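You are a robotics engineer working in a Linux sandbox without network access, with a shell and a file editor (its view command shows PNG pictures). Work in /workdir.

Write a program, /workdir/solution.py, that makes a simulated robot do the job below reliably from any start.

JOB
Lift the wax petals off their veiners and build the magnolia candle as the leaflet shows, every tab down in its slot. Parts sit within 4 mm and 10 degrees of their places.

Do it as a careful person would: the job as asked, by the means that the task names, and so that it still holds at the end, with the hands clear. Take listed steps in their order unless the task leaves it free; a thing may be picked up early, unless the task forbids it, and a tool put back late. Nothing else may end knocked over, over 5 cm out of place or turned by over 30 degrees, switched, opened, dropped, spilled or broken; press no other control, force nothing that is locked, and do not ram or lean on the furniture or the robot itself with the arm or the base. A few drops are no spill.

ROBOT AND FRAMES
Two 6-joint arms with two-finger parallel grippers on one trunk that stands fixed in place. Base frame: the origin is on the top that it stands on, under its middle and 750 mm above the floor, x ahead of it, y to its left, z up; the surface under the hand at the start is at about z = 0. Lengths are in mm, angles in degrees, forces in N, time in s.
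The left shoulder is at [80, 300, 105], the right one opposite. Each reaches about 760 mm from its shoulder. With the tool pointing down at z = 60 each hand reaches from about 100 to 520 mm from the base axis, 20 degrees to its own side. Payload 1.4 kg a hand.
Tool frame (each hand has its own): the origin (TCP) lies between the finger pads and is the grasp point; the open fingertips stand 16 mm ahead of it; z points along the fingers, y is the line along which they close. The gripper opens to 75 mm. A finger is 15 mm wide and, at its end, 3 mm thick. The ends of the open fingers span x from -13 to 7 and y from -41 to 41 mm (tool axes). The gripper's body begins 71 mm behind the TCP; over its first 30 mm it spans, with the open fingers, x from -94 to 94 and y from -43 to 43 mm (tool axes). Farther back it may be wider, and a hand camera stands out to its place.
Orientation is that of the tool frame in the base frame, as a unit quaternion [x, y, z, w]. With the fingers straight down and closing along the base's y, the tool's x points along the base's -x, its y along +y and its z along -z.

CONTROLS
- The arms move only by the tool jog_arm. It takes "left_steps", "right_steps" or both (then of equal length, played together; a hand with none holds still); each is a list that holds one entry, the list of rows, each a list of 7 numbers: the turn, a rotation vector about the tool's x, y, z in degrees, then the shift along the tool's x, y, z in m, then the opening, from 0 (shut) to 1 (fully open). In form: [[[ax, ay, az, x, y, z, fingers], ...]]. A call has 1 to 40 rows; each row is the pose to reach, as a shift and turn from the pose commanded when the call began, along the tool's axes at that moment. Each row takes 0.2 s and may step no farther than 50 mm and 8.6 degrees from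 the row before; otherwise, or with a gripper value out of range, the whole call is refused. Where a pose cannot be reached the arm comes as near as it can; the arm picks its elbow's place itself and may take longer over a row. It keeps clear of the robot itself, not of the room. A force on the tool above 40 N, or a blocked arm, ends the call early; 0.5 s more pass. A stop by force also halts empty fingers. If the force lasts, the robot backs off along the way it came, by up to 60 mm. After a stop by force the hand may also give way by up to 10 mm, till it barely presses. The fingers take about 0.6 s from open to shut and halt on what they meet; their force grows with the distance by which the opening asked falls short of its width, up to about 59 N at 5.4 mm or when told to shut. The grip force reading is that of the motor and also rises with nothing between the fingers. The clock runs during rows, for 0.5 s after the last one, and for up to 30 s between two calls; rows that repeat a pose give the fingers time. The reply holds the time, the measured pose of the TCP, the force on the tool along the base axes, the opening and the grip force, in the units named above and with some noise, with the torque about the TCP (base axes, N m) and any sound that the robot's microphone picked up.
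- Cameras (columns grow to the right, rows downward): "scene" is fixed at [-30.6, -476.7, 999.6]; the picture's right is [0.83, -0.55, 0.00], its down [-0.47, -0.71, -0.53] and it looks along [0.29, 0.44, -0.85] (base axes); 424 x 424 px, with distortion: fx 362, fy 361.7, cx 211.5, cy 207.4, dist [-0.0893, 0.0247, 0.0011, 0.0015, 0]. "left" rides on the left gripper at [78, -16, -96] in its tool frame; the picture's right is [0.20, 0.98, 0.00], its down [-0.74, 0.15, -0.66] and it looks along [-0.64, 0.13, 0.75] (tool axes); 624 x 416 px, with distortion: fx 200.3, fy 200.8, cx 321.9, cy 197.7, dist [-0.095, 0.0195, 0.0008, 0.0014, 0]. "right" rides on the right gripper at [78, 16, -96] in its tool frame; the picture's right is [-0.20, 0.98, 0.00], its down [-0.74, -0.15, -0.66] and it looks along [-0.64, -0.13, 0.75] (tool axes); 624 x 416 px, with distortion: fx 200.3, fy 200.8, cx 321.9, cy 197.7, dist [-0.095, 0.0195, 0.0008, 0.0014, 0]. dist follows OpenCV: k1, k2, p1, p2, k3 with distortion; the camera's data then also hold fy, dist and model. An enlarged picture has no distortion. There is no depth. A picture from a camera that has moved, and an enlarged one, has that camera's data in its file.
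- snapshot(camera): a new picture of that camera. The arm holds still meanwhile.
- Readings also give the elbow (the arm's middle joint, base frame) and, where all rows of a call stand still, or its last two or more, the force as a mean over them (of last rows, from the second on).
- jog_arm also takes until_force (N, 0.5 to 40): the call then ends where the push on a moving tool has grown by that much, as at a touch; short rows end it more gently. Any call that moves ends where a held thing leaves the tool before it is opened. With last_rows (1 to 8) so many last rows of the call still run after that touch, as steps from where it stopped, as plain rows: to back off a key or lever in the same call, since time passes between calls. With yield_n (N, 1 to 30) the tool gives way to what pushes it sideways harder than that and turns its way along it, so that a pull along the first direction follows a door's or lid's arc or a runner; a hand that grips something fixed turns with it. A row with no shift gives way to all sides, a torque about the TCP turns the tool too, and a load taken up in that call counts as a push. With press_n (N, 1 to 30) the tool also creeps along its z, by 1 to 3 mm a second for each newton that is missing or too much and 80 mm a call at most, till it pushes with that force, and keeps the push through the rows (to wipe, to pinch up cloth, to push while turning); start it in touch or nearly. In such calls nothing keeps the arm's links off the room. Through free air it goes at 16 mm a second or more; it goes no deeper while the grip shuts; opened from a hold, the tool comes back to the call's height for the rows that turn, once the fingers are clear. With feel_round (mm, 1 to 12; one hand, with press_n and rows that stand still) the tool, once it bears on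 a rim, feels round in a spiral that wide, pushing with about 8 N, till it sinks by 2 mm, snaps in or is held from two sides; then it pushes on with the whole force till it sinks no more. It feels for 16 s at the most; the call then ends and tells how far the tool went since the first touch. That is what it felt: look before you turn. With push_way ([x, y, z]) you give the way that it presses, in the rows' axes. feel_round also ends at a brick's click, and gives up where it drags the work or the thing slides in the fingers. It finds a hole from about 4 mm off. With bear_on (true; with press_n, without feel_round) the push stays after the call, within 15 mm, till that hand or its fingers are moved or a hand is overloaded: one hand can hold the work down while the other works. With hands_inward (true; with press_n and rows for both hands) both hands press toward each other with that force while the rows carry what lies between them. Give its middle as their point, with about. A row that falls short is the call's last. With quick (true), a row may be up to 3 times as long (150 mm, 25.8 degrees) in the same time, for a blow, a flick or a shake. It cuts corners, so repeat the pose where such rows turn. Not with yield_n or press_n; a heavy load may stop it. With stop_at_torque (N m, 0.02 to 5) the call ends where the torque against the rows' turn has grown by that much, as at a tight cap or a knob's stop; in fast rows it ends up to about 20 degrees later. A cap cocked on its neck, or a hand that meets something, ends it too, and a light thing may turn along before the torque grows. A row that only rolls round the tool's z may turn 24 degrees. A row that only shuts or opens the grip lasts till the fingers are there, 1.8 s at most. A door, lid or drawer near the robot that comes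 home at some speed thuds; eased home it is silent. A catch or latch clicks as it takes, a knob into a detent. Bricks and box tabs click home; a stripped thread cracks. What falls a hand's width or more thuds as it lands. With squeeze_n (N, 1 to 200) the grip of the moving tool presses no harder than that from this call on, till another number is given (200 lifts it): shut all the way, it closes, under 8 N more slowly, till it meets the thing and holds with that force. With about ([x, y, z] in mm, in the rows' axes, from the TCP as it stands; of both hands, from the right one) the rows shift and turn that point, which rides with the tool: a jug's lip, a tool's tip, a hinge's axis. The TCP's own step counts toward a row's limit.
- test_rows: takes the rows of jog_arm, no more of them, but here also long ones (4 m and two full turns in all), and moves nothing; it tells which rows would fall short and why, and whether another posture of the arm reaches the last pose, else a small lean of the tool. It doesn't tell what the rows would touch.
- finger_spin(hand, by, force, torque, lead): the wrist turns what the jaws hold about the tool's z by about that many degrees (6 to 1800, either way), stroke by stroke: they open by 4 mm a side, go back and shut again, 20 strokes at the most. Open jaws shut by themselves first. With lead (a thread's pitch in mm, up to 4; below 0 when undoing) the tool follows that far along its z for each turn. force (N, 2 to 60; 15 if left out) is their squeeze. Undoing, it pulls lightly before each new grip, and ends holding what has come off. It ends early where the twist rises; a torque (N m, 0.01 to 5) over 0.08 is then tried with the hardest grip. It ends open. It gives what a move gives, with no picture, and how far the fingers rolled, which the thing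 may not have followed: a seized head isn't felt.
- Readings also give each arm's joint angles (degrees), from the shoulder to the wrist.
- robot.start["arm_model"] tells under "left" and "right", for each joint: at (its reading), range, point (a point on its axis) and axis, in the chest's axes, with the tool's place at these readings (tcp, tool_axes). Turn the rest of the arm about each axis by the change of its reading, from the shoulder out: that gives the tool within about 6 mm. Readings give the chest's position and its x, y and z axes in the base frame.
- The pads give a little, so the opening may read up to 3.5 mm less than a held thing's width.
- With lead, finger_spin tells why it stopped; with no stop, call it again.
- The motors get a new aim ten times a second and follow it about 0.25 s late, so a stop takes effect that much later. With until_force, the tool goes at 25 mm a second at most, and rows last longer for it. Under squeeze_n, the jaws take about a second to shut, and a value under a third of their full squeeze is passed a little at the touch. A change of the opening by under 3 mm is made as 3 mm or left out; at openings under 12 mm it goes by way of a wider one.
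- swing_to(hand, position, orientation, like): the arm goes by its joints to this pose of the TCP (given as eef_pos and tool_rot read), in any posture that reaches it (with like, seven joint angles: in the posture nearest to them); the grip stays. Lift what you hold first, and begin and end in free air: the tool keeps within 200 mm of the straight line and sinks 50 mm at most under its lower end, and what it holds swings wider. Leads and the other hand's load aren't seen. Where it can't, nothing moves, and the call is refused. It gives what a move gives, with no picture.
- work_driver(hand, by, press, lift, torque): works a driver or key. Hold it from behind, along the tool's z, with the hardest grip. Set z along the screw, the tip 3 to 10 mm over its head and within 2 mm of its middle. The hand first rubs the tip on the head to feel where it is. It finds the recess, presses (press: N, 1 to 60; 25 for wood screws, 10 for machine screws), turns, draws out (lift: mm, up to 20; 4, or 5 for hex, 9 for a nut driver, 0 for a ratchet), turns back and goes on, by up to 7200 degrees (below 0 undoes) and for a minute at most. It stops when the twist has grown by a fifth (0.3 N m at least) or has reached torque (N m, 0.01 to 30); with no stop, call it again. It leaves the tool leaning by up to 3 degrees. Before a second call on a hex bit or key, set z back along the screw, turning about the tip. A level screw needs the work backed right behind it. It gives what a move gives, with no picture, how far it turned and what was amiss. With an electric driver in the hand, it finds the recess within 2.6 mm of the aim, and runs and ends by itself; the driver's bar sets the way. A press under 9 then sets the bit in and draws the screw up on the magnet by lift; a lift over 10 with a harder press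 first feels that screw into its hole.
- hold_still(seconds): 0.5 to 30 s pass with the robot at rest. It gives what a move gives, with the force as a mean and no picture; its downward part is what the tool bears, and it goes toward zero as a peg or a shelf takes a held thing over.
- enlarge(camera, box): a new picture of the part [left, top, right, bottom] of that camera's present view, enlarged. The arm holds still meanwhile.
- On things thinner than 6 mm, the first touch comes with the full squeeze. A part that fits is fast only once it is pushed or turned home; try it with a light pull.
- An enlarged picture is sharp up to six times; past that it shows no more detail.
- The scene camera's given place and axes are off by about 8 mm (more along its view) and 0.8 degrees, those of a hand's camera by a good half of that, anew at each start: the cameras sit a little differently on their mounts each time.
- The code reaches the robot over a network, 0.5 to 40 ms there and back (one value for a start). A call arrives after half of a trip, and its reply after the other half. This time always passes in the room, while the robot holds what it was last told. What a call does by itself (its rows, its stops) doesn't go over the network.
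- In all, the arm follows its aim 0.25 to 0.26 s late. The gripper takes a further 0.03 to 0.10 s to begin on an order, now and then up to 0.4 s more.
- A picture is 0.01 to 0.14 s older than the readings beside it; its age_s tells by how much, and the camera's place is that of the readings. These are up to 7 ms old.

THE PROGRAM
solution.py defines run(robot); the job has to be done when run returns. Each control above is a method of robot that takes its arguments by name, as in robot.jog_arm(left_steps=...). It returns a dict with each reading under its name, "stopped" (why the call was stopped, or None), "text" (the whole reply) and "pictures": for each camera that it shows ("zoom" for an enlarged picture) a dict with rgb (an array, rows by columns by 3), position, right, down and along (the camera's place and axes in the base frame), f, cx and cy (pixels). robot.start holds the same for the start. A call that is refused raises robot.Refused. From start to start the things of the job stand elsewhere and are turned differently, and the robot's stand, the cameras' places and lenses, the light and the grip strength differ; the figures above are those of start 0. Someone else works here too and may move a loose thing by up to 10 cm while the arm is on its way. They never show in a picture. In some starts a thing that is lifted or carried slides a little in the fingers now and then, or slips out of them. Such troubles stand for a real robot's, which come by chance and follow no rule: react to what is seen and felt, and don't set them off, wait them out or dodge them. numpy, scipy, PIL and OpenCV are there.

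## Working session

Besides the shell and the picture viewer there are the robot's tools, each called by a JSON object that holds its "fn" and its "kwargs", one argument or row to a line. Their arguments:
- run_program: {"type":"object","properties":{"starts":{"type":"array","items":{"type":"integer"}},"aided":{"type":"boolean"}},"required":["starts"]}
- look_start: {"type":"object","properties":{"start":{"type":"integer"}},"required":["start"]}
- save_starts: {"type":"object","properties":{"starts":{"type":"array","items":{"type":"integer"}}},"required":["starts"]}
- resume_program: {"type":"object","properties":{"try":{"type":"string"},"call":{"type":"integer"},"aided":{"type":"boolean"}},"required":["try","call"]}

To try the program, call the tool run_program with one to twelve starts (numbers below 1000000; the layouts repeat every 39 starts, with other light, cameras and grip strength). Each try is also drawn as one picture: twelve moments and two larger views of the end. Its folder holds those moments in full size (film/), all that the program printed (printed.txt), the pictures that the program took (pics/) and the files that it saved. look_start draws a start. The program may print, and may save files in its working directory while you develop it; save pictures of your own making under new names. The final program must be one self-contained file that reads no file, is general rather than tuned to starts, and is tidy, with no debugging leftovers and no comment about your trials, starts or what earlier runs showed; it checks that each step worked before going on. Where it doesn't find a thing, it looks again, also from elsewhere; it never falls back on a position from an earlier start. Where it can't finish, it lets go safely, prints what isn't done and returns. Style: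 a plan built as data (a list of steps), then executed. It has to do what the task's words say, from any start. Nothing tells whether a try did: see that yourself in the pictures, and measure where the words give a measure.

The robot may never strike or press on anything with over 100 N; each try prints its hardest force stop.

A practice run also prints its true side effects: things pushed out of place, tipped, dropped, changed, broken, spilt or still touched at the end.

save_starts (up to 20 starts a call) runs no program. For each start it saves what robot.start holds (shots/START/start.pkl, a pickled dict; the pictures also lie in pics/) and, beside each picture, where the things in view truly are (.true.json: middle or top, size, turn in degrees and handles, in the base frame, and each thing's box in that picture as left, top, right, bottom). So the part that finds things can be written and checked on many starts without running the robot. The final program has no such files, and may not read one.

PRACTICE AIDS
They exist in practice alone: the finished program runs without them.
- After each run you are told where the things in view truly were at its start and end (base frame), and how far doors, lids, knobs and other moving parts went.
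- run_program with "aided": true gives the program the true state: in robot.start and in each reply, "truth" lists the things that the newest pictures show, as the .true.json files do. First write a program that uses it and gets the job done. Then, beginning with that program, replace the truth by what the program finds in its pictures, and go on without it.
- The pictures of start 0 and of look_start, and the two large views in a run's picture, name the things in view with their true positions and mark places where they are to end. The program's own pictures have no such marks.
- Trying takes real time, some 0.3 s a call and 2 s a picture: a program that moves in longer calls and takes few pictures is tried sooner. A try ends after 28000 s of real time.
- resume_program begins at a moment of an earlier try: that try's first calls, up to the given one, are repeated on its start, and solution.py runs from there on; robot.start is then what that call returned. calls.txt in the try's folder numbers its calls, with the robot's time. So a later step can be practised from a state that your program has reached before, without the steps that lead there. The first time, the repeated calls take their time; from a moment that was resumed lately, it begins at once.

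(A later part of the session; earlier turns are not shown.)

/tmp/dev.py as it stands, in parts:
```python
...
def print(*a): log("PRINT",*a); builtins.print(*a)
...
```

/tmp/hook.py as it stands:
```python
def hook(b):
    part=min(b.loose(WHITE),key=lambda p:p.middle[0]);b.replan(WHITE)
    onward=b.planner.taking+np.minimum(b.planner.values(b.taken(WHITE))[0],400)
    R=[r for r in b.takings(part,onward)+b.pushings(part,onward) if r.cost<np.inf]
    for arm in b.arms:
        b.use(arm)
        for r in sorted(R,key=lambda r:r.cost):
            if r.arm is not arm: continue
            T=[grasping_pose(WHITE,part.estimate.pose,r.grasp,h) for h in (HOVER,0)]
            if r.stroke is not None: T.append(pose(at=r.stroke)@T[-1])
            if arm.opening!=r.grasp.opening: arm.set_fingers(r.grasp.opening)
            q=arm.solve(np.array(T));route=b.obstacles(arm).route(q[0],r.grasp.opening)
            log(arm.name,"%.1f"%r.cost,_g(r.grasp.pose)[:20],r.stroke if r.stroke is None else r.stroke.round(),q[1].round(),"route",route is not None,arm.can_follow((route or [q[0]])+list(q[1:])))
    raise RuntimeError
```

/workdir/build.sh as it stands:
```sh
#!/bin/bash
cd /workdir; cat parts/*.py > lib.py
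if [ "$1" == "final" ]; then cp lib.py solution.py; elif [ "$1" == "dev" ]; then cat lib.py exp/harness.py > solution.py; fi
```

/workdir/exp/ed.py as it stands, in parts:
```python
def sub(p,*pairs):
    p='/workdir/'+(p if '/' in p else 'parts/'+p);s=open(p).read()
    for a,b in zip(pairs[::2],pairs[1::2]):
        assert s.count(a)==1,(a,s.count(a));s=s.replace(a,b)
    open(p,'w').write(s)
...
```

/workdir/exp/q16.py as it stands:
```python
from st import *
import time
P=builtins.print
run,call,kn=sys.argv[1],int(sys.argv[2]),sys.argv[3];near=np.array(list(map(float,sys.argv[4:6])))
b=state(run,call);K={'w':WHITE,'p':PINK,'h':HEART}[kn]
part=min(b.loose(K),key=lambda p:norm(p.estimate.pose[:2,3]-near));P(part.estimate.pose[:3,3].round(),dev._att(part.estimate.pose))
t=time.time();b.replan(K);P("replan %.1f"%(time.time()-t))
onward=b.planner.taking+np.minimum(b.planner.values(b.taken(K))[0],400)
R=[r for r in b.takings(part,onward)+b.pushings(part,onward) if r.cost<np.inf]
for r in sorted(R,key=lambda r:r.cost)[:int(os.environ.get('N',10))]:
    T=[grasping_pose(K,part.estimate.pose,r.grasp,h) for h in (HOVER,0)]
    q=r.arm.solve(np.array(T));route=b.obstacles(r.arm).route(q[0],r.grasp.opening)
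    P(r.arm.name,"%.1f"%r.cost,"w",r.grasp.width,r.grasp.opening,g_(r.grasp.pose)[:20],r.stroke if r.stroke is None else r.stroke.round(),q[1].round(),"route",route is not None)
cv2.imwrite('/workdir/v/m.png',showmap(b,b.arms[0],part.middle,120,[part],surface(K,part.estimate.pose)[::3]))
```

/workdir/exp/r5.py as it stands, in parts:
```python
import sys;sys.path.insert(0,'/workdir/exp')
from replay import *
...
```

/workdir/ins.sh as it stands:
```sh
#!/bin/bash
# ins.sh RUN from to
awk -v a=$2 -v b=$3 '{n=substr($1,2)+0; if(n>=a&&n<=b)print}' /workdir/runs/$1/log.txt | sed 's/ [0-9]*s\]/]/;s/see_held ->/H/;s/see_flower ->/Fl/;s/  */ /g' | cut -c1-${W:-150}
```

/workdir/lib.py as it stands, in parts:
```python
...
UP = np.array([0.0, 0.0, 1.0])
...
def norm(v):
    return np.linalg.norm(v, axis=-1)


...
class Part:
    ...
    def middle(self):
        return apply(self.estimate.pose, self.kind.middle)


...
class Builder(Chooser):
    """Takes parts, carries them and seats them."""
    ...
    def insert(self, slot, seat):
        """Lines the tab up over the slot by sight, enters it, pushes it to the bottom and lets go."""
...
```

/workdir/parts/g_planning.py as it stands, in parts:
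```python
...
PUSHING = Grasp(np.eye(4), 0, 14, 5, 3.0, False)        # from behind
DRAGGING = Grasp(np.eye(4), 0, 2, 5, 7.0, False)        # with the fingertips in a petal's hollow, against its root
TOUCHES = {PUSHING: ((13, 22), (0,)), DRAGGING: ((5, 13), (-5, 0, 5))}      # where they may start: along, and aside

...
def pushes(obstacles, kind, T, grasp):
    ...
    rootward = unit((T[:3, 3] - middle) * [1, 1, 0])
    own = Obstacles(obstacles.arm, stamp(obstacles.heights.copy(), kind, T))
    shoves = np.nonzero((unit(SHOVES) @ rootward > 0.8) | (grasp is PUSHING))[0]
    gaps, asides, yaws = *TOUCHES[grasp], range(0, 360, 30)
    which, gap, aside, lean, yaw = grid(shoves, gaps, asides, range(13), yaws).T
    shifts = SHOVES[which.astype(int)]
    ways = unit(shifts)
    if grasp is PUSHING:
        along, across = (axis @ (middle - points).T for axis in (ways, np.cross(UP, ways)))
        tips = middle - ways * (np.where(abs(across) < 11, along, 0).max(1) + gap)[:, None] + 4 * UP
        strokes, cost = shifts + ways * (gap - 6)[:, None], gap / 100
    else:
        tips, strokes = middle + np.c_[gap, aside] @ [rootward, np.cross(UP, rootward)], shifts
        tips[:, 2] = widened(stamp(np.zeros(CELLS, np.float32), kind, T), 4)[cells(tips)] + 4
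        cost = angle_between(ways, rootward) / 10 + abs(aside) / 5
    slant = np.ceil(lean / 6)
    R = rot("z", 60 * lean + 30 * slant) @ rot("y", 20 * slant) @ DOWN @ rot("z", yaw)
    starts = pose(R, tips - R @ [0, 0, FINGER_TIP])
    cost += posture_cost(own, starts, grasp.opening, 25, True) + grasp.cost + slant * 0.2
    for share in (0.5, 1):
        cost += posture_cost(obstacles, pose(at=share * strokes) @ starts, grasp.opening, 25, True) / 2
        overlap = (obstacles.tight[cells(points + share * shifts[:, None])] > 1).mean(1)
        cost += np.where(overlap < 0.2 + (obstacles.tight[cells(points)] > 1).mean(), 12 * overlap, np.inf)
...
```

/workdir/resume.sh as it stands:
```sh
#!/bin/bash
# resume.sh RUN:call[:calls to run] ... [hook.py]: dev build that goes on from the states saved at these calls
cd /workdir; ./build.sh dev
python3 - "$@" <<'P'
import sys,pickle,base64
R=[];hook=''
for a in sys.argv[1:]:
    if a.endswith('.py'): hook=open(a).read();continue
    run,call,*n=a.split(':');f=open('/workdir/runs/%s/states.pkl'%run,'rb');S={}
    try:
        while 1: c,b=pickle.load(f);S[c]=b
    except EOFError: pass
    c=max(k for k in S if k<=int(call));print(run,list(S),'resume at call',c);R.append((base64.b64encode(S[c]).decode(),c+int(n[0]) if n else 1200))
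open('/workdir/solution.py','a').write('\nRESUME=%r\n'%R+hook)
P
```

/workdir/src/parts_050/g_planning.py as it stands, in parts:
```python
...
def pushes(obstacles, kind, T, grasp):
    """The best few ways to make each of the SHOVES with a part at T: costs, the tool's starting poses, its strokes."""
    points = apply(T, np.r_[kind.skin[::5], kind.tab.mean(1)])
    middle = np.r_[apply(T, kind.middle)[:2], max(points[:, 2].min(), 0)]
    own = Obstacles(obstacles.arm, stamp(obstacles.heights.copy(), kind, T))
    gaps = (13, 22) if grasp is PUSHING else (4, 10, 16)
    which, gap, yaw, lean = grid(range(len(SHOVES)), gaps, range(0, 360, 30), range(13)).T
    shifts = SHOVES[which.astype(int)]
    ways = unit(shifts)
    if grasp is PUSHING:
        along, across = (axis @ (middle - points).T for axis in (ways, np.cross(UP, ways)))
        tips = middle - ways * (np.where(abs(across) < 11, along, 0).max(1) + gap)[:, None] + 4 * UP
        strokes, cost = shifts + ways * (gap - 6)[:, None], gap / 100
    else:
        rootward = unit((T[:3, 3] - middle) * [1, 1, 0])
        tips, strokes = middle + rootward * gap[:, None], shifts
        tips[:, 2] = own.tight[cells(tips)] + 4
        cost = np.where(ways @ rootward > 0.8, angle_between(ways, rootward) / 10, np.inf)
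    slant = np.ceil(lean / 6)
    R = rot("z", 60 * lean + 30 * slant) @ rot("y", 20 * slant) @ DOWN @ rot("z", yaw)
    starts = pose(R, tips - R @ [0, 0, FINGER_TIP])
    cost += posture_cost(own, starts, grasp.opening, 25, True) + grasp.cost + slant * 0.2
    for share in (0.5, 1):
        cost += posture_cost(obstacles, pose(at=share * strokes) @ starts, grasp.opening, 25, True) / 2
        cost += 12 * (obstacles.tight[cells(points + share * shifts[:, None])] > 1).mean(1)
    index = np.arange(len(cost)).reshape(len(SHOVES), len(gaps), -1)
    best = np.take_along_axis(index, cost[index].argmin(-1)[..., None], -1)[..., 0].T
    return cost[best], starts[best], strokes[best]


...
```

```bash
cd /workdir; W=250 ./ins.sh 059_start64 796 1100 | cut -c1-170 | grep -v "Fl \|see_held\|check_seated\|settle\|would fall short" | tail -60
```

```text
[797] take_stock pink petal cpu 1 pics 0
[823] choose -> pink petal None [ 98.2 -376.76 11.44] right A phi 94 side 21 at [ 0.9 -4.85 14.84] PUSH [ 15. -25.98 0. ] cost 22.7 left 1.3
[826] measure -> 0.90 [ 99.1 -377.11 10.96] yaw 86 tilt 60.2 roll 1.6 low 2.88
[828] measure -> 0.94 [ 100.12 -376.59 10.79] yaw 86 tilt 60.1 roll 1.7 low 2.77
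[836] take_stock pink petal cpu 11 pics 2
[842] scan [ 112.52 -368.58 7.52]
[846] identify -> [ 98.66 -348.13 4.73] pink petal 0.83 [ 99.86 -380.44 11.64] yaw 87 tilt 62.0 roll 1.6
[846] inspect -> right pink petal False 0.43 [ 96.43 -379.67 12.49] yaw 87 tilt 60.9 roll 0.7 low 3.76 true [114.0, -355.0, 2.0] yaw 86.0 tilt 59
[852] inspect -> right pink petal True 0.87 [ 96.31 -378.91 11.89] yaw 86 tilt 60.6 roll 1.6 low 3.41 true [114.0, -355.0, 2.0] yaw 86.0 tilt 59
[877] choose -> pink petal None [ 96.31 -378.91 11.89] right A phi 95 side 20 at [ 0.62 -4.77 14.86] PUSH [ 15. -25.98 0. ] cost 26.8 left 1.3
[880] TEXT right hand out of reach, approached as far as the arm can: row 11 (row 11: the arm would meet the robot's body; short by 7.0 mm and 1.0 degrees)
[881] PRINT seat pink petal 5 of 5: the right arm stopped short: None
[881] back_off 1.90
[883] take_stock pink petal cpu 23 pics 8
[883] review 10
[891] scan [ 276.62 -166.3 0. ]
[894] identify -> [298.56 -43.32 4.73] pink petal 0.91 [279.72 -29.48 44.55] yaw -77 tilt 39.7 roll -6.2
[894] scan [ 406.62 -166.3 0. ]
[896] scan [ 406.62 -326.3 0. ]
[898] scan [ 276.62 -326.3 0. ]
[900] scan [ 126.62 -326.3 0. ]
[902] scan [ 126.62 -166.3 0. ]
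[904] scan [126.62 -6.3 0. ]
[907] identify -> [265.01 13.59 4.73] pink petal 0.78 [253.83 10.36 47.65] yaw 144 tilt 40.0 roll 0.5
[913] inspect -> right pink petal True 0.82 [ 96.21 -379.24 11.46] yaw 86 tilt 59.5 roll 1.5 low 3.45 true [114.0, -355.0, 2.0] yaw 86.0 tilt 59
[917] inspect -> right pink petal True 0.83 [283.97 -29.89 44.99] yaw -77 tilt 39.4 roll -6.5 low 33.75 true [298.0, -51.0, 47.0] yaw -80.0 tilt 39
[919] inspect -> right pink petal True 0.74 [257.6 8.38 47.44] yaw 145 tilt 39.5 roll 1.5 low 36.50 true [248.0, 23.0, 47.0] yaw 142.0 tilt 40
[919] choose -> pink petal None [257.6 8.38 47.44] right A phi 40 side 0 at [25.14 0. 32.5 ] cost -3.6 left 3.9
[923] measure -> 0.80 [258.51 9.69 47.11] yaw 144 tilt 40.0 roll -0.2 low 36.31
[925] measure -> 0.86 [258.13 9.7 46.96] yaw 144 tilt 40.2 roll -0.5 low 36.16
[930] close_on [ 70. 24. 86. 66. 1. -74.] A phi 40 side 0 at [23.61 -0.2 32.17] F [-0.2 -0.1 0.8]
[933] H 0.89 w 38.00 A phi 41 side -0 at [22.92 0.21 33.56] F [ 0.1 -0.2 -2.6]
[933] insert 2 pink petal right A phi 41 side -0 at [22.92 0.21 33.56]
[935] H 0.76 w 38.00 A phi 41 side -0 at [22.57 0.21 34. ] foot [ 0.11 -1.6 54.54] yaw 1 tilt 1.1 roll -0.5 F [-5. -2.5 -3.5]
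[937] H 0.85 w 38.00 A phi 41 side -0 at [22.14 0.25 34.13] foot [ 0.36 -0.16 16.48] yaw 0 tilt 0.4 roll 0.1 F [-0.7 0.2 0.7]
[939] H 0.88 w 38.00 A phi 41 side -0 at [21.86 0.32 34.16] foot [ 0.27 -1.21 3.56] yaw 0 tilt 0.1 roll -0.1 F [-0.9 -0.3 1.2]
[941] H 0.89 w 38.00 A phi 42 side -0 at [21.71 0.31 34.31] foot [ 0.64 -0.48 -2.39] yaw 1 tilt -0.1 roll 1.0 F [-2.2 -2.2 0.9]
[943] H 0.90 w 38.00 A phi 42 side -0 at [21.59 0.36 34.38] foot [ 0.78 -0.04 -8.43] yaw 0 tilt -0.2 roll 0.0 F [3.4 2.3 1.2]
[943] enter -> True 0
[945] H 0.95 w 38.00 A phi 42 side -0 at [21.59 0.32 34.3 ] foot [ 0.37 0.24 -11.55] yaw 0 tilt 0.2 roll -0.1 F [1. 2.4 0.6]
[948] take_stock pink petal cpu 43 pics 34
[948] choose -> pink petal None [283.97 -29.89 44.99] right B phi -20 side 0 at [19.11 -0. 28.27] cost 0.3 left 2.6
[951] measure -> 0.49 [285.22 -29.49 43.36] yaw -78 tilt 40.1 roll -4.8 low 32.28
[953] measure -> 0.24 [285.32 -30.16 44. ] yaw -78 tilt 40.0 roll -4.8 low 32.92
[958] close_on [ 22. 6. 123. 37. 60. -71.] B phi -20 side 0 at [17.12 -0.22 29.62] F [-0.7 -0.5 0.6]
[961] H 0.81 w 38.00 B phi -20 side 1 at [16.87 0.33 31.14] F [-0.2 1.1 -2.3]
[961] insert 3 pink petal right B phi -20 side 1 at [16.87 0.33 31.14]
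[964] H 0.74 w 38.00 B phi -25 side 1 at [17.49 -0.2 31.68] foot [ 3.53 0.78 55.09] yaw 0 tilt -4.8 roll 0.9 F [2.6 3.1 1.4]
[966] H 0.73 w 38.00 B phi -25 side 1 at [17.45 -0.2 31.57] foot [ 1.09 1.79 15.65] yaw 0 tilt 0.0 roll -0.1 F [2.2 2. 1.5]
[968] H 0.65 w 38.00 B phi -25 side 1 at [17.16 -0.21 31.24] foot [-0.28 1.22 3.83] yaw -1 tilt -0.1 roll 0.2 F [ 0.4 -0.1 1.9]
[975] H 0.86 w 38.00 B phi -25 side 1 at [16.92 -0.07 31.11] foot [ 0.16 -1.92 3.82] yaw 3 tilt -0.1 roll 0.4 F [-0.4 0.1 -0.7]
[977] H 0.73 w 38.00 B phi -25 side 1 at [16.78 -0.08 30.97] foot [-0.17 -1.83 4.05] yaw 1 tilt -0.2 roll 0.2 F [ 0. 0.2 -0.7]
[979] H 0.77 w 38.00 B phi -25 side 1 at [16.77 -0.13 30.99] foot [-0.95 -0.07 4.19] yaw 1 tilt -0.1 roll 0.5 F [ 0.3 -0.3 -0.3]
[981] H 0.66 w 38.00 B phi -24 side 0 at [16.83 0.07 30.9 ] foot [-0.31 0.29 -3.03] yaw -0 tilt -0.5 roll 1.1 F [-1.6 -0.3 0.4]
[981] enter -> True 0
[983] H 0.73 w 38.00 B phi -24 side 1 at [16.84 0.15 30.94] foot [ -0.32 -0.62 -11.82] yaw -0 tilt 0.2 roll -0.3 F [1.9 2.7 1.2]
[986] take_stock pink petal cpu 51 pics 46
[994] choose -> pink petal None [ 96.21 -379.24 11.46] right A phi 69 side 16 at [ 0.78 -4.78 14.98] PUSH [ 30. -51.96 0. ] cost 19.9 left 1.3
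[997] Traceback (most recent call last):
[997] END cpu 58 pics 46
```

```bash
cd /workdir; W=330 ./ins.sh 059_start64 836 890 | cut -c1-400 | grep -v "would fall short"; ls runs/059_start64 runs/059_start64/pics | head -30; sed -n 836,885p runs/059_start64/calls.txt | cut -c1-100 | grep -v test_rows
```

```text
[836] take_stock pink petal cpu 11 pics 2
[842] scan [ 112.52 -368.58 7.52]
[846] identify -> [ 98.66 -348.13 4.73] pink petal 0.83 [ 99.86 -380.44 11.64] yaw 87 tilt 62.0 roll 1.6
[846] inspect -> right pink petal False 0.43 [ 96.43 -379.67 12.49] yaw 87 tilt 60.9 roll 0.7 low 3.76 true [114.0, -355.0, 2.0] yaw 86.0 tilt 59
[852] inspect -> right pink petal True 0.87 [ 96.31 -378.91 11.89] yaw 86 tilt 60.6 roll 1.6 low 3.41 true [114.0, -355.0, 2.0] yaw 86.0 tilt 59
[877] choose -> pink petal None [ 96.31 -378.91 11.89] right A phi 95 side 20 at [ 0.62 -4.77 14.86] PUSH [ 15. -25.98 0. ] cost 26.8 left 1.3
[880] TEXT right hand out of reach, approached as far as the arm can: row 11 (row 11: the arm would meet the robot's body; short by 7.0 mm and 1.0 degrees)
[881] PRINT seat pink petal 5 of 5: the right arm stopped short: None
[881] back_off 1.90
[883] take_stock pink petal cpu 23 pics 8
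[883] review 10
[887] Fl 0.45 [ 0.83 0.47 0.26 -0.15 1.29 0.08]
[887] check_seated -> white 0 0.84 [0.04 1.04 1.18] ok | white 2 0.74 [0.38 0.95 1.05] ok | white 1 0.85 [0.09 0.11 0.2 ] ok | white 3 0.79 [0.39 0.91 0.68] ok | white 4 0.95 [0.04 0.13 0.16] ok | heart 0 0.52 [-0.28 0.94 2.97] ok | pink 0 0.84 [0.07 0.18 0.2 ] ok | pink 1 0.60 [0.12 0.6 1. ] ok | pink 2 0.02 [-0. 0.3 0.32] BAD 
[889] Fl 0.51 [ 0.27 0.36 -0.2 1.04 -0.84 0.28]
[889] check_seated -> pink 2 0.02 [-0. 0.02 0.02] BAD | pink 4 0.03 [-0.02 0.1 0.1 ] BAD |
runs/059_start64:
calls.txt
film
film.png
log.txt
pics
printed.txt
shots.pkl
solution.py
states.pkl

runs/059_start64/pics:
1001_zoom.json
1001_zoom.png
1003_zoom.json
1003_zoom.png
1005_zoom.json
1005_zoom.png
1007_zoom.json
1007_zoom.png
1009_zoom.json
1009_zoom.png
1012_zoom.json
1012_zoom.png
1015_zoom.json
1015_zoom.png
1017_zoom.json
1017_zoom.png
1026_zoom.json
1026_zoom.png
836 1438.7 s jog_arm
838 1442.6 s jog_arm
839 1442.6 s enlarge
841 1445.8 s jog_arm
842 1445.8 s enlarge
844 1451.2 s jog_arm
845 1451.2 s snapshot
846 1451.3 s enlarge
847 1456.5 s jog_arm
848 1457.2 s jog_arm
849 1457.2 s enlarge
851 1461.7 s jog_arm
852 1461.7 s enlarge
853 1470.4 s jog_arm
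878 1474.7 s jog_arm
880 1477.5 s jog_arm
881 1478.2 s swing_to
883 1480.2 s jog_arm
885 1485.4 s jog_arm
```

View /workdir/runs/059_start64/film.png

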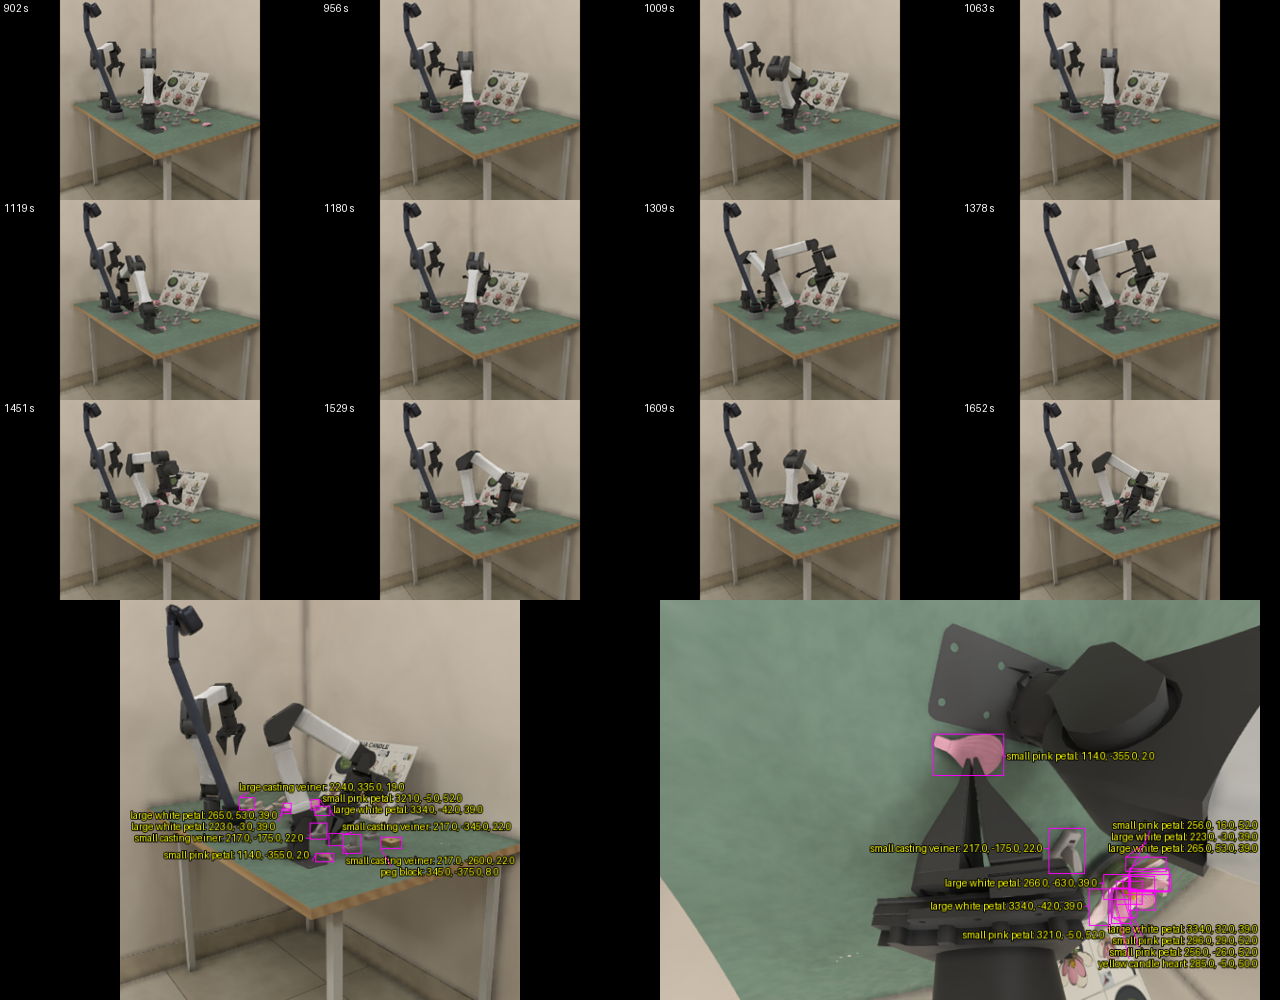

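```bash
cd /workdir; ls runs/059_start64/pics/*.png | sed 's/.*\///' | sort -n | head -14; ls runs/059_start64/film; sed -n 790,837p runs/059_start64/calls.txt | cut -c1-100 | grep -v test_rows
```

```text
858_zoom.png
888_zoom.png
890_zoom.png
901_zoom.png
904_zoom.png
908_right.png
909_zoom.png
912_zoom.png
915_zoom.png
950_zoom.png
952_zoom.png
954_zoom.png
956_right.png
957_zoom.png
00_902s.png
01_956s.png
02_1009s.png
03_1063s.png
04_1119s.png
05_1180s.png
06_1309s.png
07_1378s.png
08_1451s.png
09_1529s.png
10_1609s.png
11_1652s.png
790 1391.8 s jog_arm
791 1391.8 s enlarge
792 1393.4 s jog_arm
793 1393.4 s enlarge
794 1395.2 s jog_arm
795 1397.5 s jog_arm
796 1397.5 s enlarge
797 1398.6 s hold_still
798 1411.6 s jog_arm
799 1413.1 s jog_arm
800 1413.9 s swing_to
801 1415.6 s jog_arm
824 1419.3 s jog_arm
825 1423.3 s jog_arm
826 1423.3 s enlarge
827 1424.8 s jog_arm
828 1424.9 s enlarge
829 1426.2 s jog_arm
830 1427.3 s jog_arm
831 1428.5 s jog_arm
832 1432.0 s jog_arm
833 1432.7 s swing_to
834 1435.7 s jog_arm
835 1436.4 s swing_to
836 1438.7 s jog_arm
```

```bash
cd /workdir; python3 - <<'EOF'
import cv2,json,numpy as np
ims=[]
for n in ("908_right","956_right"):
    im=cv2.imread(f"runs/059_start64/pics/{n}.png");ims.append(im)
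f=cv2.imread("runs/059_start64/film/08_1451s.png");print(f.shape)
f=cv2.resize(f,(624*f.shape[1]//f.shape[1],int(624*f.shape[0]/f.shape[1])))
top=np.concatenate(ims,1)
cv2.imwrite("v/s.png",cv2.resize(top,None,fx=1.3,fy=1.3))
EOF
```

```text
(400, 640, 3)
```

View /workdir/v/s.png

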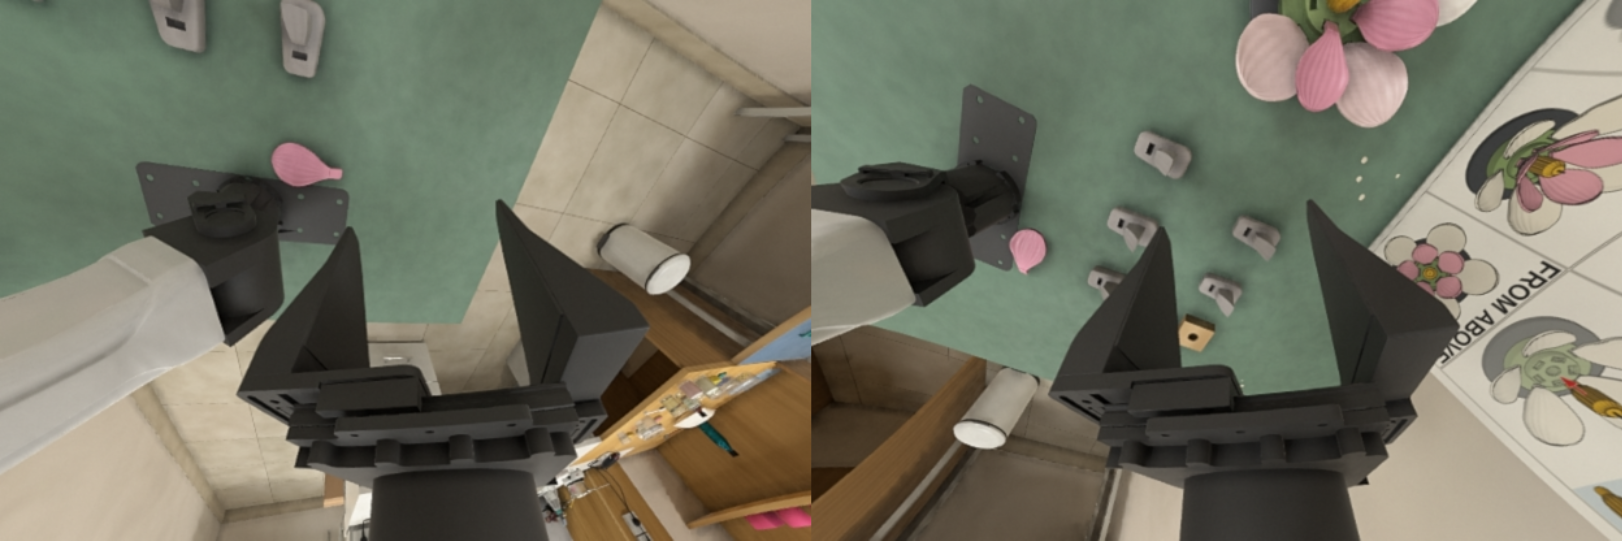

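```bash
cd /workdir; python3 - <<'EOF'
import cv2,json,numpy as np,glob
a=cv2.imread("runs/059_start64/pics/858_zoom.png")
print(sorted(glob.glob("runs/056_start64/pics/85*_zoom.png")))
b=cv2.imread("runs/056_start64/pics/858_zoom.png")
cv2.imwrite("v/s.png",np.concatenate([cv2.resize(x,(600,450)) for x in (a,b) if x is not None],1))
EOF
sed -n 796p runs/056_start64/calls.txt
```

```text
['runs/056_start64/pics/850_zoom.png', 'runs/056_start64/pics/852_zoom.png', 'runs/056_start64/pics/854_zoom.png', 'runs/056_start64/pics/857_zoom.png']
796 1397.4 s enlarge[ WARN:0@0.017] global loadsave.cpp:275 findDecoder imread_('runs/056_start64/pics/858_zoom.png'): can't open/read file: check file path/integrity
```

View /workdir/v/s.png

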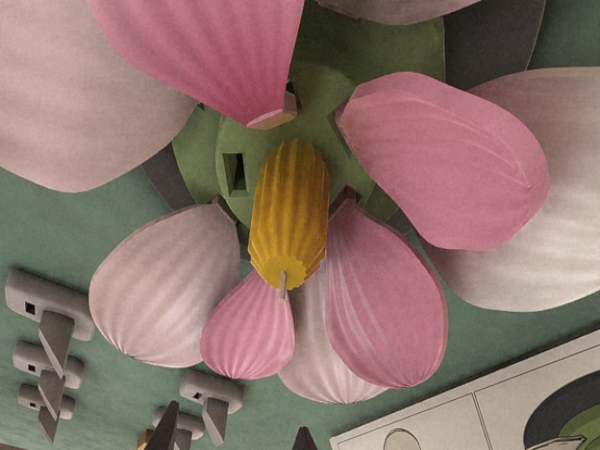

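```bash
cd /workdir; cat > /tmp/e1.py <<'EOF'
import sys
sys.path.insert(0,'/workdir/exp')
from ed import *
sub('g_planning.py','''TOUCHES = {PUSHING: ((13, 22), (0,)), DRAGGING: ((5, 13), (-5, 0, 5))}''','''TOUCHES = {PUSHING: ((13, 22), (-12, 0, 12)), DRAGGING: ((4, 10, 16), (0,))}''',
'''        along, across = (axis @ (middle - points).T for axis in (ways, np.cross(UP, ways)))
        tips = middle - ways * (np.where(abs(across) < 11, along, 0).max(1) + gap)[:, None] + 4 * UP
        strokes, cost = shifts + ways * (gap - 6)[:, None], gap / 100
''','''        sides = np.cross(UP, ways)
        along, across = ways @ (middle - points).T, sides @ (middle - points).T + aside[:, None]
        back = np.where(abs(across) < 11, along, 0).max(1) + gap
        tips = middle + sides * aside[:, None] - ways * back[:, None] + 4 * UP
        strokes, cost = shifts + ways * (gap - 6)[:, None], gap / 100 + abs(aside) / 3
''','''middle + np.c_[gap, aside] @ [rootward, np.cross(UP, rootward)], shifts''','''middle + rootward * gap[:, None], shifts''',''' / 10 + abs(aside) / 5''',''' / 10''')
EOF
python3 /tmp/e1.py; cd exp; time N=400 python3 q16.py 050_start64 523 p 98 -377 | grep -v "w 0 2 " | head -30
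```

```text
[  98. -377.   11.] yaw 85 tilt 59.9 roll 1.1
replan 5.4
right 24.8 w 0 14 B phi 56 side 39 at  [38. 66.  0.] [-47.   4. 136.  67. -27.  51.] route True
right 26.9 w 0 14 B phi 69 side 17 at  [38. 66.  0.] [-72. -10. 140.  62. -13.  49.] route True
right 28.6 w 0 14 A phi 94 side 21 at  [-23. -40.   0.] [-27.  -4. 142.  75.  21. -93.] route True
right 29.3 w 0 14 B phi 56 side 39 at  [23. 40.  0.] [-47.   4. 136.  67. -27.  51.] route True
right 29.4 w 0 14 A phi 94 side 21 at  [-19. -32.   0.] [-30.  -4. 142.  76.  20. -96.] route False
right 29.7 w 0 14 A phi 94 side 21 at  [-19. -32.   0.] [-30.  -1. 139.  76.  19. -96.] route True
right 30.5 w 0 14 A phi 69 side 17 at  [-19. -32.   0.] [ -6. -17. 146.  67.   9. -67.] route True
right 30.6 w 0 14 B phi 69 side 17 at  [-23. -40.   0.] [-35. -13. 145.  66.  -1.  56.] route True
right 30.9 w 0 14 B phi 56 side 39 at  [ -0. -67.   0.] [-17.   2. 141.  73. -10.  77.] route False
right 31.3 w 0 14 B phi 56 side 39 at  [-23. -40.   0.] [-15.  -2. 140.  78.  -9. 108.] route True
right 31.6 w 0 14 B phi 56 side 39 at  [ -0. -76.   0.] [-14.   1. 141.  74.  -8.  79.] route False
right 31.8 w 0 14 B phi 56 side 39 at  [-19. -32.   0.] [-18.  -2. 141.  78. -11. 106.] route True
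right 32.7 w 0 14 A phi 94 side 21 at  [-23. -40.   0.] [-27.  -2. 139.  75.  21. -94.] route True
right 32.9 w 0 14 B phi 56 side 39 at  [-23. -40.   0.] [-17.   1. 138.  78. -10. 107.] route True
right 37.0 w 0 14 B phi 56 side 39 at  [ -0. -37.   0.] [-17.   2. 141.  73. -10.  77.] route False
right 37.5 w 0 14 B phi 48 side 15 at  [-23. -40.   0.] [ -8. -17. 145.  65. -11.  54.] route True
right 38.0 w 0 14 B phi 48 side 15 at  [-19. -32.   0.] [-11. -18. 146.  65. -12.  51.] route True
right 38.8 w 0 14 B phi 56 side 39 at  [ -0. -46.   0.] [-14.   1. 141.  74.  -8.  79.] route False
right 39.4 w 0 14 B phi 56 side 39 at  [-19. -32.   0.] [-19.  -0. 138.  77. -12. 105.] route True
real	0m14.841s
user	0m13.799s
sys	0m1.355s
```

```bash
cd /workdir; cat > exp/hook_only.py <<'EOF'
_f0=Builder.fetch
def _only(s,kind,parts):
    near=[p for p in parts if norm(p.middle[:2]-[100,-350])<130]
    if not near: raise RuntimeError("freed")
    return _f0(s,kind,near[:1])
Builder.fetch=_only
EOF
./resume.sh 050_start64:523:260 exp/hook_only.py | tail -1
```

```text
050_start64 [116, 146, 149, 153, 218, 246, 276, 288, 311, 328, 347, 373, 385, 408, 464, 489, 523, 543, 578, 597, 629, 648, 679, 710, 749, 784, 812] resume at call 523
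```

{"fn": "resume_program", "kwargs": {
  "try": "050_start64",
  "call": 523,
  "aided": true
}}

```text
start 64: the program ran to its end; ended at 1197 s after 260 calls; force stops 0; side effects: none; picture: runs/060_start64/film.png
truly, at the start (base frame, mm): large white petal middle [219.0, 108.0, 2.0], turned -133.0 degrees; large white petal middle [267.0, 254.0, 8.0], turned 130.0 degrees; large white petal middle [376.0, 419.0, 2.0], turned 157.0 degrees; large white petal middle [354.0, 121.0, 2.0], turned -171.0 degrees; large white petal middle [490.0, 319.0, 2.0], turned 154.0 degrees; small pink petal middle [317.0, -128.0, 2.0], turned -3.0 degrees; small pink petal middle [435.0, -72.0, 2.0], turned 2.0 degrees; small pink petal middle [116.0, -353.0, 2.0], turned 85.0 degrees; small pink petal middle [443.0, -231.0, 2.0], turned -34.0 degrees; small pink petal middle [363.0, -458.0, 2.0], turned 163.0 degrees; yellow candle heart middle [230.0, -466.0, 26.0], turned 47.0 degrees; large casting veiner middle [349.0, 280.0, 19.0], turned 0.0 degrees; peg block middle [345.0, -375.0, 8.0], turned -90.0 degrees; small casting veiner middle [217.0, -345.0, 22.0], turned 0.0 degrees; large casting veiner middle [322.0, 164.0, 19.0], turned -4.0 degrees; large casting veiner middle [224.0, 335.0, 19.0], turned 0.0 degrees
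truly, at the end (base frame, mm): large white petal middle [334.0, 32.0, 39.0], turned 36.0 degrees; large white petal middle [335.0, -41.0, 39.0], turned -36.0 degrees; large white petal middle [266.0, 53.0, 39.0], turned 108.0 degrees; large white petal middle [223.0, -5.0, 39.0], turned 180.0 degrees; small pink petal middle [317.0, -128.0, 2.0], turned -3.0 degrees; small pink petal middle [321.0, -5.0, 52.0], turned 0.0 degrees; small pink petal middle [113.0, -354.0, 2.0], turned 79.0 degrees; small pink petal middle [443.0, -231.0, 2.0], turned -34.0 degrees; small pink petal middle [363.0, -458.0, 2.0], turned 163.0 degrees; yellow candle heart middle [285.0, -5.0, 50.0], turned 7.0 degrees; small casting veiner middle [217.0, -345.0, 22.0], turned 0.0 degrees; small casting veiner middle [217.0, -260.0, 22.0], turned 0.0 degrees; small casting veiner middle [217.0, -175.0, 22.0], turned 0.0 degrees; small casting veiner middle [342.0, -290.0, 22.0], turned 0.0 degrees; peg block middle [345.0, -375.0, 8.0], turned -90.0 degrees; large casting veiner middle [224.0, 335.0, 19.0], turned 0.0 degrees
seat pink petal 2 of 5: the right arm stopped short: None
seat pink petal 2 of 5: something is in the right hand's way
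seat pink petal 2 of 5: no camera can be brought over that place
seat pink petal 2 of 5: the right arm stopped short: stopped in row 2 (right hand): the arm was blocked (arm near the robot's body); the commanded pose is now the measured one
seat pink petal 2 of 5: the right arm stopped short: stopped in row 2 (right hand): the arm was blocked (arm near the robot's body); the commanded pose is now the measured one
seat pink petal 2 of 5: the right arm stopped short: stopped in row 2 (right hand): the arm was blocked (arm near the robot's body); the commanded pose is now the measured one
seat pink petal 2 of 5: the right arm stopped short: stopped in row 2 (right hand): the arm was blocked (arm near the robot's body); the commanded pose is now the measured one
seat pink petal 2 of 5: the right arm stopped short: stopped in row 2 (right hand): the arm was blocked (arm near the robot's body); the commanded pose is now the measured one
seat pink petal 2 of 5: the right arm stopped short: stopped in row 2 (right hand): the arm was blocked (arm near the robot's body); the commanded pose is now the measured one
seat pink petal 2 of 5: the right arm stopped short: stopped in row 2 (right hand): the arm was blocked (arm near the robot's body); the commanded pose is now the measured one
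 self.measure(part, 2, 3, 0.28)
    ~~~~~~~~~~~~^^^^^^^^^^^^^^^^^^
  File "solution.py", line 2316, in g
    try: r=f(s,*a,**k)
           ~^^^^^^^^^^
  File "solution.py", line 1663, in measure
    picture = close_view(self.arm, apply(prior.pose, kind.mesh.vertices), 14)
  File "solution.py", line 888, in close_view
    reply = arm.robot.enlarge(camera=arm.name, box=[int(v) for v in np.r_[corner, corner + 2 * half]])
  File "solution.py", line 2296, in call
    if _S.calls>LIMIT: raise RuntimeError('call limit')
                       ^^^^^^^^^^^^^^^^^^^^^^^^^^^^^^^^
RuntimeError: call limit
```

```bash
cd /workdir; W=250 ./ins.sh 060_start64 523 1100 | cut -c1-170 | grep -v "Fl \|see_held\|check_seated\|settle\|would fall short\|measure\|take_stock\|review" | tail -60
```

```text
[538] choose -> pink petal None [ 98.2 -376.76 11.44] right B phi 69 side 17 at [-0.83 0.15 12.36] PUSH [ 15. -25.98 0. ] cost 23.6 left 5.1
[541] TEXT right hand out of reach, approached as far as the arm can: row 6 (row 6: the arm would meet the robot's body; short by 18.0 mm and 0.0 degrees)
[542] PRINT seat pink petal 2 of 5: the right arm stopped short: None
[542] back_off 2.00
[555] inspect -> right pink petal True 0.84 [ 97.58 -377.46 11.4 ] yaw 86 tilt 60.0 roll 1.8 low 3.45 true [116.0, -353.0, 2.0] yaw 85.0 tilt 59
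[580] choose -> pink petal None [ 97.58 -377.46 11.4 ] right A phi 94 side 20 at [ 34.48 -17.75 53.03] PUSH [-18.5 -32.04 0. ] cost 29.5 left 5.1
[589] PRINT seat pink petal 2 of 5: something is in the right hand's way
[589] back_off 14.00
[597] EDGE [ 50.47 -29.88 12.17]
[606] inspect -> right pink petal True 0.63 [ 91.23 -382.44 11.67] yaw 73 tilt 60.1 roll 1.8 low 3.65 true [114.0, -359.0, 2.0] yaw 73.0 tilt 59
[618] choose -> pink petal None [ 91.23 -382.44 11.67] right B phi 47 side 36 at [-12.97 1.8 -30.75] PUSH [38. 65.82 0. ] cost 30.7 left 5.1
[641] EDGE [ 50.25 -29.99 12.09]
[644] scan [ 133.15 -298.59 7.75]
[651] identify -> [ 111.99 -353.4 4.73] pink petal 0.68 [ 104.73 -379.62 13.34] yaw 79 tilt 56.4 roll -2.4
[651] inspect -> left pink petal False 0.04 [ 114.99 -352.61 7.89] yaw 90 tilt 59.8 roll 0.0 low 0.03 true [113.0, -354.0, 2.0] yaw 79.0 tilt 59
[659] inspect -> right pink petal True 0.85 [ 92.79 -377.41 11.62] yaw 80 tilt 60.2 roll 1.9 low 3.55 true [113.0, -354.0, 2.0] yaw 79.0 tilt 59
[673] choose -> pink petal None [ 92.79 -377.41 11.62] right A phi 92 side 23 at [ 37.02 -28.06 58.25] PUSH [-23. -39.84 0. ] cost 32.2 left 5.1
[711] PRINT seat pink petal 2 of 5: no camera can be brought over that place
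[711] back_off 75.00
[715] PRINT seat pink petal 2 of 5: the right arm stopped short: stopped in row 2 (right hand): the arm was blocked (arm near the robot's body); the commanded pose is now
[715] back_off 75.00
[719] PRINT seat pink petal 2 of 5: the right arm stopped short: stopped in row 2 (right hand): the arm was blocked (arm near the robot's body); the commanded pose is now
[719] back_off 75.00
[723] PRINT seat pink petal 2 of 5: the right arm stopped short: stopped in row 2 (right hand): the arm was blocked (arm near the robot's body); the commanded pose is now
[723] back_off 75.00
[727] PRINT seat pink petal 2 of 5: the right arm stopped short: stopped in row 2 (right hand): the arm was blocked (arm near the robot's body); the commanded pose is now
[727] back_off 75.00
[731] PRINT seat pink petal 2 of 5: the right arm stopped short: stopped in row 2 (right hand): the arm was blocked (arm near the robot's body); the commanded pose is now
[731] back_off 75.00
[735] PRINT seat pink petal 2 of 5: the right arm stopped short: stopped in row 2 (right hand): the arm was blocked (arm near the robot's body); the commanded pose is now
[735] back_off 75.00
[739] PRINT seat pink petal 2 of 5: the right arm stopped short: stopped in row 2 (right hand): the arm was blocked (arm near the robot's body); the commanded pose is now
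[739] back_off 75.00
[745] EDGE [ 51.76 -31.23 10.91]
[751] inspect -> right pink petal True 0.86 [ 92.64 -377.73 13.44] yaw 80 tilt 61.9 roll 2.2 low 3.75 true [113.0, -354.0, 2.0] yaw 79.0 tilt 59
[780] choose -> pink petal None [ 92.64 -377.73 13.44] right B phi 69 side 17 at [ 36.49 -27.91 58.51] PUSH [-23. -39.84 0. ] cost 35.8 left 5.1
[784] Traceback (most recent call last):
[784] END cpu 56 pics 19
```

```bash
cd /workdir; W=330 ./ins.sh 060_start64 673 750 | cut -c1-260 | sed 's/right hand would fall short: //; s/another posture.*//; s/the arm would meet the robot.s body/BODY/' | head -50
```

```text
[673] choose -> pink petal None [ 92.79 -377.41 11.62] right A phi 92 side 23 at [ 37.02 -28.06 58.25] PUSH [-23. -39.84 0. ] cost 32.2 left 5.1
[677] measure -> 0.90 [ 95.87 -377.66 10. ] yaw 80 tilt 60.3 roll 1.3 low 1.82
[678] settle -> [-0.05 -0.23 -0.09 0.8 -0.24 0.83]
[679] measure -> 0.88 [ 96.61 -377.42 9.44] yaw 80 tilt 60.2 roll 1.2 low 1.38
[681] settle -> [ 0. 0.03 -0.06 1.04 0.56 -0.36]
[687] take_stock pink petal cpu 45 pics 17
[689] STOPPED jog_arm stopped in row 3 (right hand): the arm was blocked (arm near the robot's body); the commanded pose is now the measured one
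[693] STOPPED jog_arm stopped in row 2 (right hand): the arm was blocked (arm near the robot's body); the commanded pose is now the measured one
[697] STOPPED jog_arm stopped in row 2 (right hand): the arm was blocked (arm near the robot's body); the commanded pose is now the measured one
[701] STOPPED jog_arm stopped in row 2 (right hand): the arm was blocked (arm near the robot's body); the commanded pose is now the measured one
[705] STOPPED jog_arm stopped in row 2 (right hand): the arm was blocked (arm near the robot's body); the commanded pose is now the measured one
[709] STOPPED jog_arm stopped in row 2 (right hand): the arm was blocked (arm near the robot's body); the commanded pose is now the measured one
[711] PRINT seat pink petal 2 of 5: no camera can be brought over that place
[711] back_off 75.00
[713] STOPPED jog_arm stopped in row 2 (right hand): the arm was blocked (arm near the robot's body); the commanded pose is now the measured one
[715] PRINT seat pink petal 2 of 5: the right arm stopped short: stopped in row 2 (right hand): the arm was blocked (arm near the robot's body); the commanded pose is now the measured one
[715] back_off 75.00
[717] STOPPED jog_arm stopped in row 2 (right hand): the arm was blocked (arm near the robot's body); the commanded pose is now the measured one
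[719] PRINT seat pink petal 2 of 5: the right arm stopped short: stopped in row 2 (right hand): the arm was blocked (arm near the robot's body); the commanded pose is now the measured one
[719] back_off 75.00
[721] STOPPED jog_arm stopped in row 2 (right hand): the arm was blocked (arm near the robot's body); the commanded pose is now the measured one
[723] PRINT seat pink petal 2 of 5: the right arm stopped short: stopped in row 2 (right hand): the arm was blocked (arm near the robot's body); the commanded pose is now the measured one
[723] back_off 75.00
[725] STOPPED jog_arm stopped in row 2 (right hand): the arm was blocked (arm near the robot's body); the commanded pose is now the measured one
[727] PRINT seat pink petal 2 of 5: the right arm stopped short: stopped in row 2 (right hand): the arm was blocked (arm near the robot's body); the commanded pose is now the measured one
[727] back_off 75.00
[729] STOPPED jog_arm stopped in row 2 (right hand): the arm was blocked (arm near the robot's body); the commanded pose is now the measured one
[731] PRINT seat pink petal 2 of 5: the right arm stopped short: stopped in row 2 (right hand): the arm was blocked (arm near the robot's body); the commanded pose is now the measured one
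[731] back_off 75.00
[733] STOPPED jog_arm stopped in row 2 (right hand): the arm was blocked (arm near the robot's body); the commanded pose is now the measured one
[735] PRINT seat pink petal 2 of 5: the right arm stopped short: stopped in row 2 (right hand): the arm was blocked (arm near the robot's body); the commanded pose is now the measured one
[735] back_off 75.00
[737] STOPPED jog_arm stopped in row 2 (right hand): the arm was blocked (arm near the robot's body); the commanded pose is now the measured one
[739] PRINT seat pink petal 2 of 5: the right arm stopped short: stopped in row 2 (right hand): the arm was blocked (arm near the robot's body); the commanded pose is now the measured one
[739] back_off 75.00
[742] take_stock pink petal cpu 46 pics 17
[742] review 7
[743] TEXT row 17, 18, 19, 20, 21, 22, 23, 24, 25, 26, 27, 28, 29, 30, 31, 32, 33, 34, 35, 36, 37, 38, 39, 40 (row 17: BODY; short by 6.0 mm and 1.0 de
[745] EDGE [ 51.76 -31.23 10.91]
[748] Fl 0.50 [ 0.69 0.53 -0.04 -0.41 0.97 -0.18]
[748] check_seated -> white 0 0.81 [0.07 1.94 2.12] ok | white 2 0.96 [0.61 1.19 0.82] ok | white 1 0.83 [0.58 0.92 0.51] ok | white 3 0.77 [0.43 0.98 0.76] ok | white 4 0.93 [0.06 0.77 0.81] ok | heart 0 0.53 [-0.03 0.15 0.13] ok | pink 0 0.75 [-0.1 0.31 0.34
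```

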